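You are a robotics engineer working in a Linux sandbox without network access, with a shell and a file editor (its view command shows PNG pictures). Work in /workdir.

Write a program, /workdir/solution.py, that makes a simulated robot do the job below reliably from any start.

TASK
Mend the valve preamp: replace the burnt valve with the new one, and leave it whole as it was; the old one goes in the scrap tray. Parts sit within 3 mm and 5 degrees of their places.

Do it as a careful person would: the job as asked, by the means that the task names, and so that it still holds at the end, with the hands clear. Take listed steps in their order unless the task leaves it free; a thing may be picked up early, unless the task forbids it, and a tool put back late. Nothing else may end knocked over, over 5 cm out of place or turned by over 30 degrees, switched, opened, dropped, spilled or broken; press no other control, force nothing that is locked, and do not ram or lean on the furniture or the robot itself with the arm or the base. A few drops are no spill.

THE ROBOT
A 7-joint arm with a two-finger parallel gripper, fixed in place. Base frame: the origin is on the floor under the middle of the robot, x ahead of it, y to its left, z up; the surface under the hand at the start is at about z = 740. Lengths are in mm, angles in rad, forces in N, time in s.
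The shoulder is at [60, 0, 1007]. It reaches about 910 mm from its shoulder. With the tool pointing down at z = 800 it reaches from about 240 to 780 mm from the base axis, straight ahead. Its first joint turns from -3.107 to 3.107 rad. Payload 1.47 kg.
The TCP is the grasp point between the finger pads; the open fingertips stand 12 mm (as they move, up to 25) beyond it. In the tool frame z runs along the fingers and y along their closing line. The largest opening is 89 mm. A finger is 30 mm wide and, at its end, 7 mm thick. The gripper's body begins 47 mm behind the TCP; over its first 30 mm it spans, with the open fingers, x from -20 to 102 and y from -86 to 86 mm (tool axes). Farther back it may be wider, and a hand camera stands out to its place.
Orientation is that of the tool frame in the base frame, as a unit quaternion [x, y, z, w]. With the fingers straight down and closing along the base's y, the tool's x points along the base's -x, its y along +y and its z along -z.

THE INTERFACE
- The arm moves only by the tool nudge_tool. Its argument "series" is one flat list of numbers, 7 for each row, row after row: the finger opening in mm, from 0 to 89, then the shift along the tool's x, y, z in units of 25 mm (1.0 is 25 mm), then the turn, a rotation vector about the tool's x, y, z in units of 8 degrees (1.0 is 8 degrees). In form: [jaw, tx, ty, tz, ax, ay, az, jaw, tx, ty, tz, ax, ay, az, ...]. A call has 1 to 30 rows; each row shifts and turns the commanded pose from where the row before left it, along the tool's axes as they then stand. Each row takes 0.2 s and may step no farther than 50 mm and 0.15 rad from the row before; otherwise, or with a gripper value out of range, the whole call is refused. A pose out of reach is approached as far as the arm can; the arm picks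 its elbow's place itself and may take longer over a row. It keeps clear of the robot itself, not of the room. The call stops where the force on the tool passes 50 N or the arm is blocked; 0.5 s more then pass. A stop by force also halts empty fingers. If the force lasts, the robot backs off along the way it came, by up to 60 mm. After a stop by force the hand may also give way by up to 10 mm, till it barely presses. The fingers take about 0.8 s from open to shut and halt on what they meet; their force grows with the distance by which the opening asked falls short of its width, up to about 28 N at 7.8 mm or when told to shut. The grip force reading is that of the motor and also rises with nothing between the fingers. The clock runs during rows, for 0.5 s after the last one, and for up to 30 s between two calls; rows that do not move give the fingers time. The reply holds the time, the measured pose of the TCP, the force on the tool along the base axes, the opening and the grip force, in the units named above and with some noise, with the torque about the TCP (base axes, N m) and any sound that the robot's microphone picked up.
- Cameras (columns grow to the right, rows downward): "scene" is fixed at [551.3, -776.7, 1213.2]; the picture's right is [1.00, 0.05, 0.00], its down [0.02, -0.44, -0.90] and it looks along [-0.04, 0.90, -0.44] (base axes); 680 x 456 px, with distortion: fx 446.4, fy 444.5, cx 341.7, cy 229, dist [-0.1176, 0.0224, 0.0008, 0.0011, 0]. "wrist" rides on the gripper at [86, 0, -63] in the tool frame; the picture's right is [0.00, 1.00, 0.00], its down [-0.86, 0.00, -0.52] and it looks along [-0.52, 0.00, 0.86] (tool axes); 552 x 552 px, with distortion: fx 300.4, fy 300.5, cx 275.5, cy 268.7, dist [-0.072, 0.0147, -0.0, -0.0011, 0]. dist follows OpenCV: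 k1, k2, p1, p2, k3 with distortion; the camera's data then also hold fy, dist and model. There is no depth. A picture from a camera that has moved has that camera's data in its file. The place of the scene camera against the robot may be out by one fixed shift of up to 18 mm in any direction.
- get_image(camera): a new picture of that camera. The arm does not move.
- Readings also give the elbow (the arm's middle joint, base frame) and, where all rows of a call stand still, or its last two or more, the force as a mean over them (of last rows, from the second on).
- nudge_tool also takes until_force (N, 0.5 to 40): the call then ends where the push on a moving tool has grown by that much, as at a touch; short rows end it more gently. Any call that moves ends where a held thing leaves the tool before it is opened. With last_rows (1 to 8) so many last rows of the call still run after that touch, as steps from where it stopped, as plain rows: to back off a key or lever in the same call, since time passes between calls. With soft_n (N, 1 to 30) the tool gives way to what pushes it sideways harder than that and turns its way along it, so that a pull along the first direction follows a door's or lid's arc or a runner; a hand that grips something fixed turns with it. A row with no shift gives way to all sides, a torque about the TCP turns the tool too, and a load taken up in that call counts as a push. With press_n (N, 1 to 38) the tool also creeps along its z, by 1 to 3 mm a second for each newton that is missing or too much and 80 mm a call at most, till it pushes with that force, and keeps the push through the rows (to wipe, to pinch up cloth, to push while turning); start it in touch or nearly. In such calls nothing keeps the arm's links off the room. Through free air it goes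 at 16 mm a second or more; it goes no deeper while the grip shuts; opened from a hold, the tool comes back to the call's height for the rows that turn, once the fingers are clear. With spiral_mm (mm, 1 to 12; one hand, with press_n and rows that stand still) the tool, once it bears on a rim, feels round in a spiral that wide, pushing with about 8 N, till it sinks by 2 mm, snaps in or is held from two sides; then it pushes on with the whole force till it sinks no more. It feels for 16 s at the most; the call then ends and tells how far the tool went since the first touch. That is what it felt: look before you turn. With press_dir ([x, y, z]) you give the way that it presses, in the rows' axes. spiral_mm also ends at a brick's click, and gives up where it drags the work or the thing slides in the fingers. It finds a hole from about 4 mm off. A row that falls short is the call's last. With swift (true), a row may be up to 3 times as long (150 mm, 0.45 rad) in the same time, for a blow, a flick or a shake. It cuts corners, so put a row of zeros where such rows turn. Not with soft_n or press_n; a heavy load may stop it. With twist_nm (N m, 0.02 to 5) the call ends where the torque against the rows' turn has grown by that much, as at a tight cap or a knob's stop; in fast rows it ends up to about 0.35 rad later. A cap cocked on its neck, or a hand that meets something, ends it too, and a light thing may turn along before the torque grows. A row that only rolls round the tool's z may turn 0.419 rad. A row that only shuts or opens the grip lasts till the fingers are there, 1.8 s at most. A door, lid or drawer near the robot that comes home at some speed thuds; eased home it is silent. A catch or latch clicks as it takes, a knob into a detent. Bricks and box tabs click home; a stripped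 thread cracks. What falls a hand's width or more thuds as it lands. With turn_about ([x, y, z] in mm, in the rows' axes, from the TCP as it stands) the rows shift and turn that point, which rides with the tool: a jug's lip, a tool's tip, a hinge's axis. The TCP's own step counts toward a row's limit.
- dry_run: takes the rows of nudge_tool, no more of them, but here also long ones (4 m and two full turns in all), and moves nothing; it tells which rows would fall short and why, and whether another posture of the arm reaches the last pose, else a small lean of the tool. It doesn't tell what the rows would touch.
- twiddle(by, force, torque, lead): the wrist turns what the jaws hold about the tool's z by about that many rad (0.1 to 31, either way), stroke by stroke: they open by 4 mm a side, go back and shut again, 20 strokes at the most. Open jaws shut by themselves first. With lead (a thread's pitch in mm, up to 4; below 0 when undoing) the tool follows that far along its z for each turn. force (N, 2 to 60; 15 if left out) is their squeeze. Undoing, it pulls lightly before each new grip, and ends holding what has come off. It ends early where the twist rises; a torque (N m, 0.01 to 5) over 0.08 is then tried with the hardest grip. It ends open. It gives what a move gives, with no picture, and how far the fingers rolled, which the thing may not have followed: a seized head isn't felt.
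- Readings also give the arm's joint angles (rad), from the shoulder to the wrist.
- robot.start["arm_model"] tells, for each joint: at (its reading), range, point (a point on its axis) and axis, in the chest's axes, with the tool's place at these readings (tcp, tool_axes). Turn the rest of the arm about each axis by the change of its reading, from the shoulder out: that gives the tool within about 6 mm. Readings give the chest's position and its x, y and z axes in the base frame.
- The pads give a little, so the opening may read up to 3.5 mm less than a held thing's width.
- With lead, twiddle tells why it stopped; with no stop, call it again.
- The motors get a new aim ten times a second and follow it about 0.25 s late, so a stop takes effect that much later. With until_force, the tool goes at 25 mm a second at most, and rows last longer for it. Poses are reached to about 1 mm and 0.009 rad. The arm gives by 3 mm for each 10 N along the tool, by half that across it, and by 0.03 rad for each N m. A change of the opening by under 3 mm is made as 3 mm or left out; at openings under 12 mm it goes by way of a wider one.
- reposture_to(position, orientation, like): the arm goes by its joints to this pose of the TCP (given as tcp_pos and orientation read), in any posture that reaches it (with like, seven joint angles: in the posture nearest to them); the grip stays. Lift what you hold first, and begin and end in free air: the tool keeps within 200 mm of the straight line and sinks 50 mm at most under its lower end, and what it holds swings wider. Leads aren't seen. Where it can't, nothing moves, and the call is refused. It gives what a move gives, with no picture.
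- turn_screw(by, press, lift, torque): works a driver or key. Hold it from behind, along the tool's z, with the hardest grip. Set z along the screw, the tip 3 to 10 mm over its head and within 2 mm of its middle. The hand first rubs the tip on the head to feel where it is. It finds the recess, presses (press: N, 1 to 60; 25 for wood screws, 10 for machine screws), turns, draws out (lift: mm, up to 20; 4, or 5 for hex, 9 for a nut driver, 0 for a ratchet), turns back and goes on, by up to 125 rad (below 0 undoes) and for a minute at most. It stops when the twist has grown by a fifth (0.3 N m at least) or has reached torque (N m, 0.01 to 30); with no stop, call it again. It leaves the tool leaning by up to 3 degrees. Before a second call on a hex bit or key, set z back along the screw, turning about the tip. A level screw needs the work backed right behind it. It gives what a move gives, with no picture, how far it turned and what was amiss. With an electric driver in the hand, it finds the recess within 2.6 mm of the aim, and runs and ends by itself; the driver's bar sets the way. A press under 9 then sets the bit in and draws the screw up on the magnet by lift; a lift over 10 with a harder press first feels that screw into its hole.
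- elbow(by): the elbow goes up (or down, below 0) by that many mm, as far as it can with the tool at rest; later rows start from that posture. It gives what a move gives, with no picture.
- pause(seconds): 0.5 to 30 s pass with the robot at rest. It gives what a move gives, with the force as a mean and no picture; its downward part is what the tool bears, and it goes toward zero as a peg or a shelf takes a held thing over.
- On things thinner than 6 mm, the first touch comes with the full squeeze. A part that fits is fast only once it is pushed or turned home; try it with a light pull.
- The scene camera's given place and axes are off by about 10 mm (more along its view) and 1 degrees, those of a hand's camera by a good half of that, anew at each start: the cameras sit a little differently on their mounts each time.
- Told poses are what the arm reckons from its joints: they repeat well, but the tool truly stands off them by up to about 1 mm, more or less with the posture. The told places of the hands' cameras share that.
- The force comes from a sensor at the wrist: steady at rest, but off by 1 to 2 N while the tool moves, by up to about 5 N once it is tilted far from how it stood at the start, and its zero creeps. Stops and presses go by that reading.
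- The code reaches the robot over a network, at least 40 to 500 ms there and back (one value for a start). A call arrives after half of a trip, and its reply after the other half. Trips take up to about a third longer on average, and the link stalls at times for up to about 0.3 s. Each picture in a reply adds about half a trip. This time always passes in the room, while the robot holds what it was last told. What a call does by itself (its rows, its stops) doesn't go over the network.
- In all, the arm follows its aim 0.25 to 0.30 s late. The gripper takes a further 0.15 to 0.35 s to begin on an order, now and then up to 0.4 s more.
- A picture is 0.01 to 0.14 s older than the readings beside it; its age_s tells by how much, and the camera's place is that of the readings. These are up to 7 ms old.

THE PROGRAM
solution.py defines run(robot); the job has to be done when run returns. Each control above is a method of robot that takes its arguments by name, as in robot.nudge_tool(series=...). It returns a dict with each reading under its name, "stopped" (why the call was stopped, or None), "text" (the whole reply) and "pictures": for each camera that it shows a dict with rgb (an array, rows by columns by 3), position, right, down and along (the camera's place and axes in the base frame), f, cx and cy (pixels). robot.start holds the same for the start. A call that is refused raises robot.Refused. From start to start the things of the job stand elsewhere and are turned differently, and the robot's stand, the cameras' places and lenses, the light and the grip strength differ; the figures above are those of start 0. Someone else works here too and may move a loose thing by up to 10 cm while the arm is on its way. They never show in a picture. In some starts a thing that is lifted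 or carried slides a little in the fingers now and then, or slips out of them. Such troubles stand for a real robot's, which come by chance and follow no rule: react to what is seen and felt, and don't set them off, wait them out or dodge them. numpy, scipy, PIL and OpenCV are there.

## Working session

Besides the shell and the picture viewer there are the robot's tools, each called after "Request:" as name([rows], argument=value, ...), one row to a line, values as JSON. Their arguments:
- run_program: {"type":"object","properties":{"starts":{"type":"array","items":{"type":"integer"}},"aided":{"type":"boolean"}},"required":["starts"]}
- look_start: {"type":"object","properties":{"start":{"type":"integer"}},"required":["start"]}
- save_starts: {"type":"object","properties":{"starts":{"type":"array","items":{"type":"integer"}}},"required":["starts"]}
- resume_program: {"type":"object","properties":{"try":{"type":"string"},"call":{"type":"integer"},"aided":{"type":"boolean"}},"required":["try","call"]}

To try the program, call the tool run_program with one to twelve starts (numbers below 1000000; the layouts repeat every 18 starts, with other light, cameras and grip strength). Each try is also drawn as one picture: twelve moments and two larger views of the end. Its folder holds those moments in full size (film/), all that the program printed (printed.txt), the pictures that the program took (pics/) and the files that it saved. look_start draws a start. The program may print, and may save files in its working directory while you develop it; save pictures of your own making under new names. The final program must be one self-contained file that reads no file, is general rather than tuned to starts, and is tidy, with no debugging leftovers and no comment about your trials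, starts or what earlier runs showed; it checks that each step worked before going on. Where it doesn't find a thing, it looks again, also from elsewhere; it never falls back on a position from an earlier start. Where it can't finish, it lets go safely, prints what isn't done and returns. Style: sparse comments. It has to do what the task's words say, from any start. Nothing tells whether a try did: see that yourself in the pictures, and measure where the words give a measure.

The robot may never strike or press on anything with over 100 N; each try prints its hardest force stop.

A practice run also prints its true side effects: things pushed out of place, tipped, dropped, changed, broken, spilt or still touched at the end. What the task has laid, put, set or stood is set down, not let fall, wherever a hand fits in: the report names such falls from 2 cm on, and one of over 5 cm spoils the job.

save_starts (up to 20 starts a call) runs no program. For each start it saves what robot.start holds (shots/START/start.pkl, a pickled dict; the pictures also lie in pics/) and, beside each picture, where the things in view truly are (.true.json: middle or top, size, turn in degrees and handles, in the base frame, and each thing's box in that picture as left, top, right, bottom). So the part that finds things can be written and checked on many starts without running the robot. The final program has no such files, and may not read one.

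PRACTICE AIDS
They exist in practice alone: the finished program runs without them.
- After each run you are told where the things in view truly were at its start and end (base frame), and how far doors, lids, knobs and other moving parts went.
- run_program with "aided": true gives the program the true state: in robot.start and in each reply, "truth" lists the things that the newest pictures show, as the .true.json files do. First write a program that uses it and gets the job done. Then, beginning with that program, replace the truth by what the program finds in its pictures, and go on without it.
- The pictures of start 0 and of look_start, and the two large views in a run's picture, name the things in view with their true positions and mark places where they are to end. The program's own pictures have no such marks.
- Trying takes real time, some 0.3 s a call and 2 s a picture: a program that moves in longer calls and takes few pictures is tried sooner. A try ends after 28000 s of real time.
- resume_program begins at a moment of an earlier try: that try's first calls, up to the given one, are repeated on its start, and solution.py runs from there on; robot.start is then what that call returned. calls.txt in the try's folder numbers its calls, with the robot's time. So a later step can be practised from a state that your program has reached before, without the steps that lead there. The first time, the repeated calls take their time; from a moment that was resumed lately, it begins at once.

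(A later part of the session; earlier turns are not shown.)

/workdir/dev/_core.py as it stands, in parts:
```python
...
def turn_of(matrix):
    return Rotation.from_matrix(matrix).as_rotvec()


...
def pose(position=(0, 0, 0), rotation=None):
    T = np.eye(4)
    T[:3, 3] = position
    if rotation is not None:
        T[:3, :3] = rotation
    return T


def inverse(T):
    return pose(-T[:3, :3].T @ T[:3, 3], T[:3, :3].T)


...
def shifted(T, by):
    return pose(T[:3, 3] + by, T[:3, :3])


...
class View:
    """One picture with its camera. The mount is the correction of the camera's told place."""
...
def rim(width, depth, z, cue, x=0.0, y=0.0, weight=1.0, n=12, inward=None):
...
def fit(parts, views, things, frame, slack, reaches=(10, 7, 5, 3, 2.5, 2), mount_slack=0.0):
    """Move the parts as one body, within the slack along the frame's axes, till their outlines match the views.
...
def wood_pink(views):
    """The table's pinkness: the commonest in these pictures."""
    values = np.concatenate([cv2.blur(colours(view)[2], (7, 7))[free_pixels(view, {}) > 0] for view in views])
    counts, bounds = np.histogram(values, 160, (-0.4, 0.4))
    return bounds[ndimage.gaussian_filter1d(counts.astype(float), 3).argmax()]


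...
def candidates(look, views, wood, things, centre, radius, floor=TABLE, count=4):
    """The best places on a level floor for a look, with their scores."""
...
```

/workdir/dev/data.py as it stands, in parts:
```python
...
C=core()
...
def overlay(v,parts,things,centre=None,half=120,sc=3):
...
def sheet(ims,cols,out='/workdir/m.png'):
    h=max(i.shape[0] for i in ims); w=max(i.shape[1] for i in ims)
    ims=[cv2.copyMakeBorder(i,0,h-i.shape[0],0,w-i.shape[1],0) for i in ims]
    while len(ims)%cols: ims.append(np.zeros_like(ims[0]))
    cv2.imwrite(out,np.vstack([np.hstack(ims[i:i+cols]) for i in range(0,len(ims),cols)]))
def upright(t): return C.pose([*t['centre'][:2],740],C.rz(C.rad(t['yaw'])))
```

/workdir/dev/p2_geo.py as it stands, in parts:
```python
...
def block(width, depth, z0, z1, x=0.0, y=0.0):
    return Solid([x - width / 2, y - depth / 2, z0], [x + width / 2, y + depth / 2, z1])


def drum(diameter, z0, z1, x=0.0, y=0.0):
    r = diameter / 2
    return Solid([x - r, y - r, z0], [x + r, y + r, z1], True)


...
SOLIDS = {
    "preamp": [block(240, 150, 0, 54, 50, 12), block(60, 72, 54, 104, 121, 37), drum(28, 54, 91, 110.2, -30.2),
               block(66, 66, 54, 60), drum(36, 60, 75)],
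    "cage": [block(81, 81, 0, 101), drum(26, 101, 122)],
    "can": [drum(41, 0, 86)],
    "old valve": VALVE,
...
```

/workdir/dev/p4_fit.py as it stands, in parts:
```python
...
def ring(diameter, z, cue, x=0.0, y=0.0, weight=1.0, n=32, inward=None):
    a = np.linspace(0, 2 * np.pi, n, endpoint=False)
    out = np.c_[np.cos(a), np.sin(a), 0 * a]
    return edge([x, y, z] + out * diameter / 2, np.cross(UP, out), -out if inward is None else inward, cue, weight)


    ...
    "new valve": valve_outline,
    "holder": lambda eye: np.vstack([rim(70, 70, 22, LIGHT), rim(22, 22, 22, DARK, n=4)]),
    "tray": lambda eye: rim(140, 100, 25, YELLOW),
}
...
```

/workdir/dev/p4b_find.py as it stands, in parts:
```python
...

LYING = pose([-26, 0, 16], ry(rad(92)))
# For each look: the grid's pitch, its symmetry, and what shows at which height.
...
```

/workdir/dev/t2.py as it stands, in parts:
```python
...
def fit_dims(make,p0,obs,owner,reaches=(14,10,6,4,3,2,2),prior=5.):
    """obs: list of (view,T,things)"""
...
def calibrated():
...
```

View /workdir/m.png

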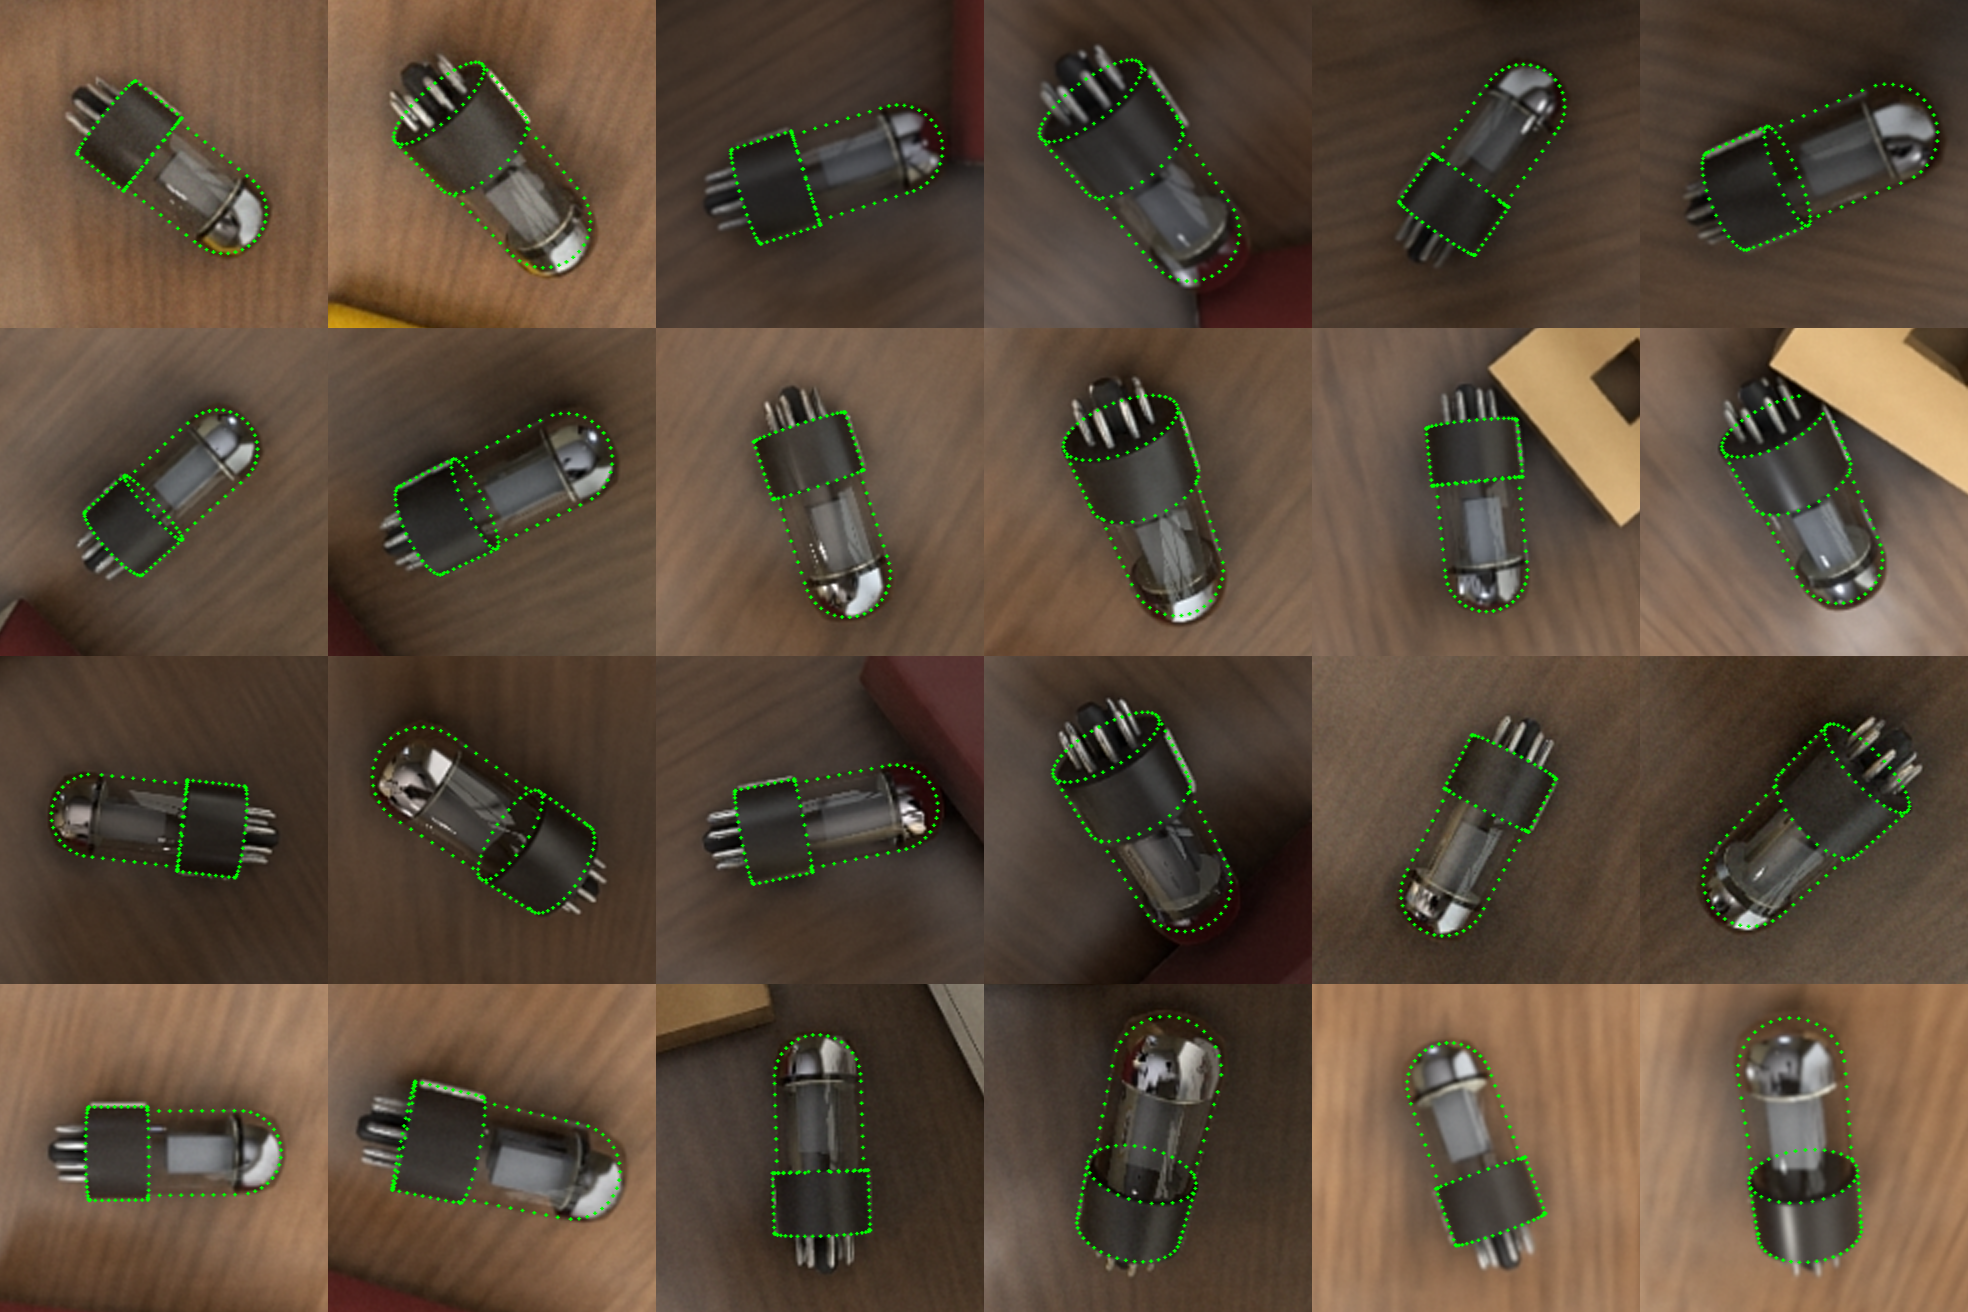

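```bash
cd /workdir/dev; cat > t8.py <<'E'
from t2 import *
import t2
def run(gamma):
    init=C.View.__init__
    def new(self,*a,**k):
        init(self,*a,**k); self.smooth=cv2.GaussianBlur(255*(self.rgb/255)**gamma,(0,0),0.7)*(2.2 if gamma>1 else 1)
    C.View.__init__=new
    D=calibrated(); C.View.__init__=init
    hz=[];vz=[];pz=[]
    for k,(V,parts,tr,s,P) in D.items():
        H=upright(tr['valve holder'])
        M,sh=C.fit({'holder':H},[V[7]],parts,H,[10,10,10,0,0,.1]); hz.append((M@H)[2,3]-740)
        M,sh=C.fit({'holder':H},V[5:8],parts,H,[10,10,10,0,0,.1]); vz.append((M@H)[2,3]-740)
        M,sh=C.fit({'preamp':parts['preamp']},V[5:9],parts,P,[10,10,10,0,0,.1]); pz.append((M@P)[2,3]-740)
    print(gamma,'share',np.mean([d[3] for d in D.values()]),'\n holder z',np.array(hz),'\n multi',np.array(vz),'\n preamp',np.array(pz))
    ob=lambda n,o,idx=range(5):[(V[i],parts[n],{o:parts[o]}) for V,parts,*_ in D.values() for i in idx]
    print('cap',fit_dims(lambda p,e:C.ring(p[0],p[1],C.LIGHT,p[2],p[3]),[28,91,110,-30],ob('preamp','cage'),lambda p:C.SOLIDS['preamp'][1:2],(4,3,2,2)))
    print('chassis',fit_dims(lambda p,e:C.rim(p[0],p[1],p[2],C.ANY,p[3],p[4],n=20),[240,150,54,50,12],ob('preamp','cage'),lambda p:C.SOLIDS['preamp'][1:3],(4,3,2,2)))
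    print('roof',fit_dims(lambda p,e:C.rim(p[0],p[1],p[2],C.DARK,p[3],p[4]),[81,81,101,0,0],ob('cage','preamp'),lambda p:C.SOLIDS['cage'][1:],(4,3,2,2)))
    print('knob',fit_dims(lambda p,e:C.ring(p[0],p[1],C.YELLOW,p[2],p[3]),[26,122,0,0],ob('cage','preamp'),lambda p:[],(4,3,2,2)))
run(1); run(2.2)
E
python3 t8.py
```

```text
1 share 0.8789968254178907 
 holder z [1.88 1.83 2.95 2.74 2.15 2.15 2.22 3.13 2.15 1.03 2.24 2.66 2.84 1.97 1.81 2.8 ] 
 multi [0.42 1.83 1.23 3.51 1.9  1.24 2.82 2.03 1.46 1.58 1.98 1.82 2.84 1.81 1.75 2.41] 
 preamp [ 0.13  0.57 -0.61  0.69  2.14 -1.73 -0.69 -0.6   0.26  0.38 -0.03 -1.71 -0.51  0.41 -0.04 -0.2 ]
cap (array([ 27.67,  91.04, 110.21, -30.21]), np.float64(1.0), np.float64(0.1621951458623495), 2209)
chassis (array([239.57, 149.73,  54.13,  49.85,  12.16]), np.float64(0.9252130877096508), np.float64(0.3118595019239315), 3637)
roof (array([ 81.03,  80.91, 101.18,  -0.  ,  -0.1 ]), np.float64(0.6892307692307692), np.float64(0.4399192157519942), 3250)
knob (array([ 26.19, 121.77,   0.02,  -0.02]), np.float64(0.797196261682243), np.float64(0.4640425568578084), 2140)
2.2 share 0.8393144518171006 
 holder z [1.1  0.87 1.9  1.56 1.5  1.53 1.95 1.88 1.29 0.62 1.93 2.22 1.9  1.34 1.3  1.73] 
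 multi [0.36 0.87 0.79 2.99 1.85 0.7  2.82 1.72 1.18 1.5  2.09 1.67 1.9  1.62 1.45 1.84] 
 preamp [ 0.25  0.5  -0.69  0.46  1.93 -1.4  -0.62 -0.44 -0.22  0.31  0.16 -1.76 -0.1   0.41 -0.24 -0.21]
cap (array([ 27.33,  90.95, 110.26, -30.21]), np.float64(0.9995481247175779), np.float64(0.20243804728956794), 2213)
chassis (array([239.52, 149.73,  54.08,  49.94,  12.16]), np.float64(0.9197802197802197), np.float64(0.3163775347452263), 3640)
roof (array([ 81.19,  81.1 , 101.  ,   0.01,  -0.06]), np.float64(0.6968019680196802), np.float64(0.4077775925000428), 3252)
knob (array([ 24.59, 122.76,   0.06,  -0.06]), np.float64(0.8859280037400654), np.float64(0.48141617215969124), 2139)
```

```bash
cd /workdir/dev; cat > t8.py <<'E'
from t2 import *
D=calibrated(); oh=[];ot=[]
for k,(V,parts,tr,s,P) in D.items():
    H=upright(tr['valve holder']); M,sh=C.fit({'holder':H},[V[7]],parts,H,[10,10,0,0,0,.1]); H=M@H
    oh+=[(V[i],H,parts) for i in (2,3,4,5,6,7)]
    t=tr['scrap tray']; t.setdefault('centre',t.get('top')); H=upright(t); M,sh=C.fit({'tray':H},[V[8]],parts,H,[10,10,0,0,0,.1]); H=M@H
    ot+=[(V[i],H,parts) for i in (2,3,4,5,6,7,8)]
    w=C.wood_pink(V[:2]); c=np.array(tr['new valve']['centre']); th={**parts}
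    sc,G=C.candidates('near valve',V[5:6],w,th,c[:2]+10,40,count=1)[0]
    M,sh=C.fit({'new valve':G@C.LYING},V[5:7],th,G,[6,6,4,0,0.03,.2]); print(k,round(sh,2),C.turn_of((C.inverse(G)@M@G)[:3,:3])*57.3,(M@G)[:3,3]-[*c[:2],740],parts['preamp'][:2,3]-P[:2,3])
print('holder',fit_dims(lambda p,e:C.rim(p[0],p[0],p[1],C.LIGHT),[70,22],oh,lambda p:[],(4,3,2,2)))
print('hole',fit_dims(lambda p,e:C.rim(p[0],p[0],p[1],C.DARK,n=5),[22,22],oh,lambda p:[],(4,3,2,2)))
print('tray',fit_dims(lambda p,e:C.rim(p[0],p[1],p[2],C.YELLOW),[140,100,25],ot,lambda p:[],(4,3,2,2)))
E
python3 t8.py
```

```text
0 0.74 [-0.    0.35 -2.51] [ 2.17 -0.22 -0.49] [0.22 1.19]
1 0.59 [-0.   -0.5  -1.65] [ 0.26 -0.18  1.72] [-0.29  1.02]
2 0.59 [ 0.   -0.42  2.14] [-1.86  0.02  1.21] [-1.25 -0.01]
3 0.62 [ 0.   -1.09  2.96] [ 0.53 -1.05  0.63] [ 0.9  -0.63]
4 0.63 [-0.  -0.2  1.5] [0.3  0.11 1.61] [-0.62  0.83]
5 0.65 [ 0.   -0.34  2.43] [ 1.31 -0.86 -0.52] [-1.87 -0.37]
6 0.64 [-0.   -0.14  6.12] [ 1.63 -2.4   0.44] [ 0.76 -1.93]
7 0.66 [ 0.   -0.28 -2.23] [2.45 0.52 0.78] [0.79 0.08]
8 0.57 [ 0.   -0.51 -0.66] [-1.44 -0.25 -0.36] [ 0.19 -0.65]
9 0.69 [-0.    0.37 -4.18] [-0.41 -0.38  2.31] [0.67 0.52]
11 0.48 [ 0.   -0.38  4.12] [-0.31 -0.05  2.84] [0.36 0.32]
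13 0.56 [-0.   -0.56 -6.45] [ 1.65 -0.32  0.03] [1.01 0.67]
14 0.62 [-0.   -1.08 -0.52] [ 1.22 -0.51  0.44] [-0.06 -0.24]
15 0.67 [ 0.   -0.44 -2.17] [0.07 0.28 1.17] [0.13 1.02]
16 0.66 [ 0.   -0.32 -0.62] [-0.44 -1.02  1.02] [-0.19 -0.33]
17 0.72 [-0.   -0.15  3.91] [-1.12 -2.13  0.29] [-1.56 -0.56]
holder (array([70.29, 23.46]), np.float64(0.7408863473909936), np.float64(0.4321603458002918), 2798)
hole (array([21.35, 23.36]), np.float64(0.7284659557013946), np.float64(0.4681850694047898), 1219)
tray (array([139.94,  99.99,  24.28]), np.float64(0.6722446624350836), np.float64(0.4986339593154701), 1733)
```

```bash
cd /workdir/dev; sed -i 's/rim(70, 70, 22, LIGHT), rim(22, 22, 22, DARK, n=4)/rim(70.3, 70.3, 23.3, LIGHT), rim(21.4, 21.4, 23.3, DARK, n=4)/; s/rim(140, 100, 25, YELLOW)/rim(140, 100, 24.5, YELLOW)/' p4_fit.py; sed -i 's/LYING = pose(\[-26, 0, 16\], ry(rad(92)))/LYING = pose([-26, 0, 16.6], ry(rad(91.7)))/' p4b_find.py; cat > t9.py <<'E'
from t2 import *
V,parts,tr,s,P0=calibrated()[0]; mount=V[0].mount; P=parts['preamp']
def load(f):
    o=pickle.load(open('/workdir/runs/'+f+'.pkl','rb')); v=C.View(o['pictures']['wrist'],C.pose(*o['arm']),o['width']); v.mount=mount; return v
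E=[load('005_start0/'+n) for n in ('e0','e1','e2')]; B=[load('004_start0/'+n) for n in ('b0','b1','b2')]; Cc=[load('004_start0/'+n) for n in ('c0','c1')]
for vs in (E,B,Cc):
    M,s=C.fit({'preamp':P},vs,{},P,[3,3,2,0,0,.03],(5,3,2,2)); print(s,(M@P-P)[:3,3])
M,s=C.fit({'preamp':P},E,{},P,[3,3,0,0,0,.03],(5,3,2,2)); P=M@P
ob=[(v,P,{}) for v in E]
print('plate',fit_dims(lambda p,e:C.rim(p[0],p[1],p[2],C.LIGHT,p[3],p[4]),[66,66,60,0,0],ob,lambda p:[],(8,6,4,3,2,2)))
print('plate red',fit_dims(lambda p,e:C.rim(p[0],p[1],p[2],-C.RED,p[3],p[4]),[70,70,56,0,0],ob,lambda p:[C.block(66,66,50,60)],(8,6,4,3,2,2)))
print('sock',fit_dims(lambda p,e:C.ring(p[0],p[1],C.ANY,p[2],p[3]),[36,75,0,0],ob,lambda p:[],(8,6,4,3,2,2)))
print('groove',fit_dims(lambda p,e:C.ring(p[0],p[1],C.DARK,p[2],p[3]),[22,75,0,0],ob,lambda p:[],(6,4,3,2,2)))
print('foot',fit_dims(lambda p,e:C.ring(p[0],p[1],C.DARK,p[2],p[3],inward=C.UP),[36,60,0,0],ob,lambda p:[C.drum(p[0],p[1],75)],(6,4,3,2,2)))
ob=[(v,P,{}) for v in B]
print('can',fit_dims(lambda p,e:C.ring(p[0],p[1],C.LIGHT,p[2],p[3]),[41,146,0,0],ob,lambda p:[],(8,6,4,3,2,2)))
print('canhole',fit_dims(lambda p,e:C.ring(p[0],p[1],C.DARK,p[2],p[3]),[14,146,0,0],ob,lambda p:[],(8,6,4,3,2,2)))
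ims=[overlay(v,{'plate':P,'socket':P},{},P[:3,3]+[0,0,65],105,3) for v in E]
ims+=[overlay(v,{'plate':P,'old valve':C.shifted(P,75*C.UP)},{},P[:3,3]+[0,0,95],105,3) for v in Cc]
ims+=[overlay(v,{'plate':P,'can':C.shifted(P,60*C.UP)},{},P[:3,3]+[0,0,105],105,3) for v in B[1:2]]
sheet(ims,3)
E
rm ../m.png; python3 t9.py
```

```text
Traceback (most recent call last):
  File "/workdir/dev/t9.py", line 5, in <module>
    E=[load('005_start0/'+n) for n in ('e0','e1','e2')]; B=[load('004_start0/'+n) for n in ('b0','b1','b2')]; Cc=[load('004_start0/'+n) for n in ('c0','c1')]
                                                            ~~~~^^^^^^^^^^^^^^^^^
  File "/workdir/dev/t9.py", line 4, in load
    o=pickle.load(open('/workdir/runs/'+f+'.pkl','rb')); v=C.View(o['pictures']['wrist'],C.pose(*o['arm']),o['width']); v.mount=mount; return v
                                                                                                           ~^^^^^^^^^
KeyError: 'width'
```

View /workdir/m.png

```text
The path /workdir/m.png does not exist. Please provide a valid path.
```

```bash
cd /workdir/dev; sed -i "s/o\['width'\])/o.get('width',70))/" t9.py; python3 t9.py
```

```text
0.7209209174118406 [-0.42  0.28  0.12]
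0.8464293753872469 [-1.77  1.25  0.1 ]
0.9493854520043964 [-2.04  1.03 -0.04]
plate (array([68.75, 68.56, 60.67, -0.52, -1.22]), np.float64(0.8881118881118881), np.float64(0.39246047763946035), 143)
plate red (array([70.41, 72.36, 58.25, -0.66, -1.28]), np.float64(0.7412587412587412), np.float64(0.5063555219625779), 143)
sock (array([36.09, 75.7 , -0.46, -1.04]), np.float64(0.9583333333333334), np.float64(0.24396162413613165), 96)
groove (array([20.63, 75.92, -0.46, -1.06]), np.float64(1.0), np.float64(0.200775638869036), 96)
foot (array([36.01, 61.37, -0.52, -1.67]), np.float64(0.6590909090909091), np.float64(0.0892370935101208), 44)
can (array([ 41.33, 147.34,  -0.82,  -0.52]), np.float64(0.7708333333333334), np.float64(0.2842083065062048), 96)
canhole (array([ 13.37, 147.38,  -0.79,  -0.5 ]), np.float64(0.7708333333333334), np.float64(0.1332087455132588), 96)
```

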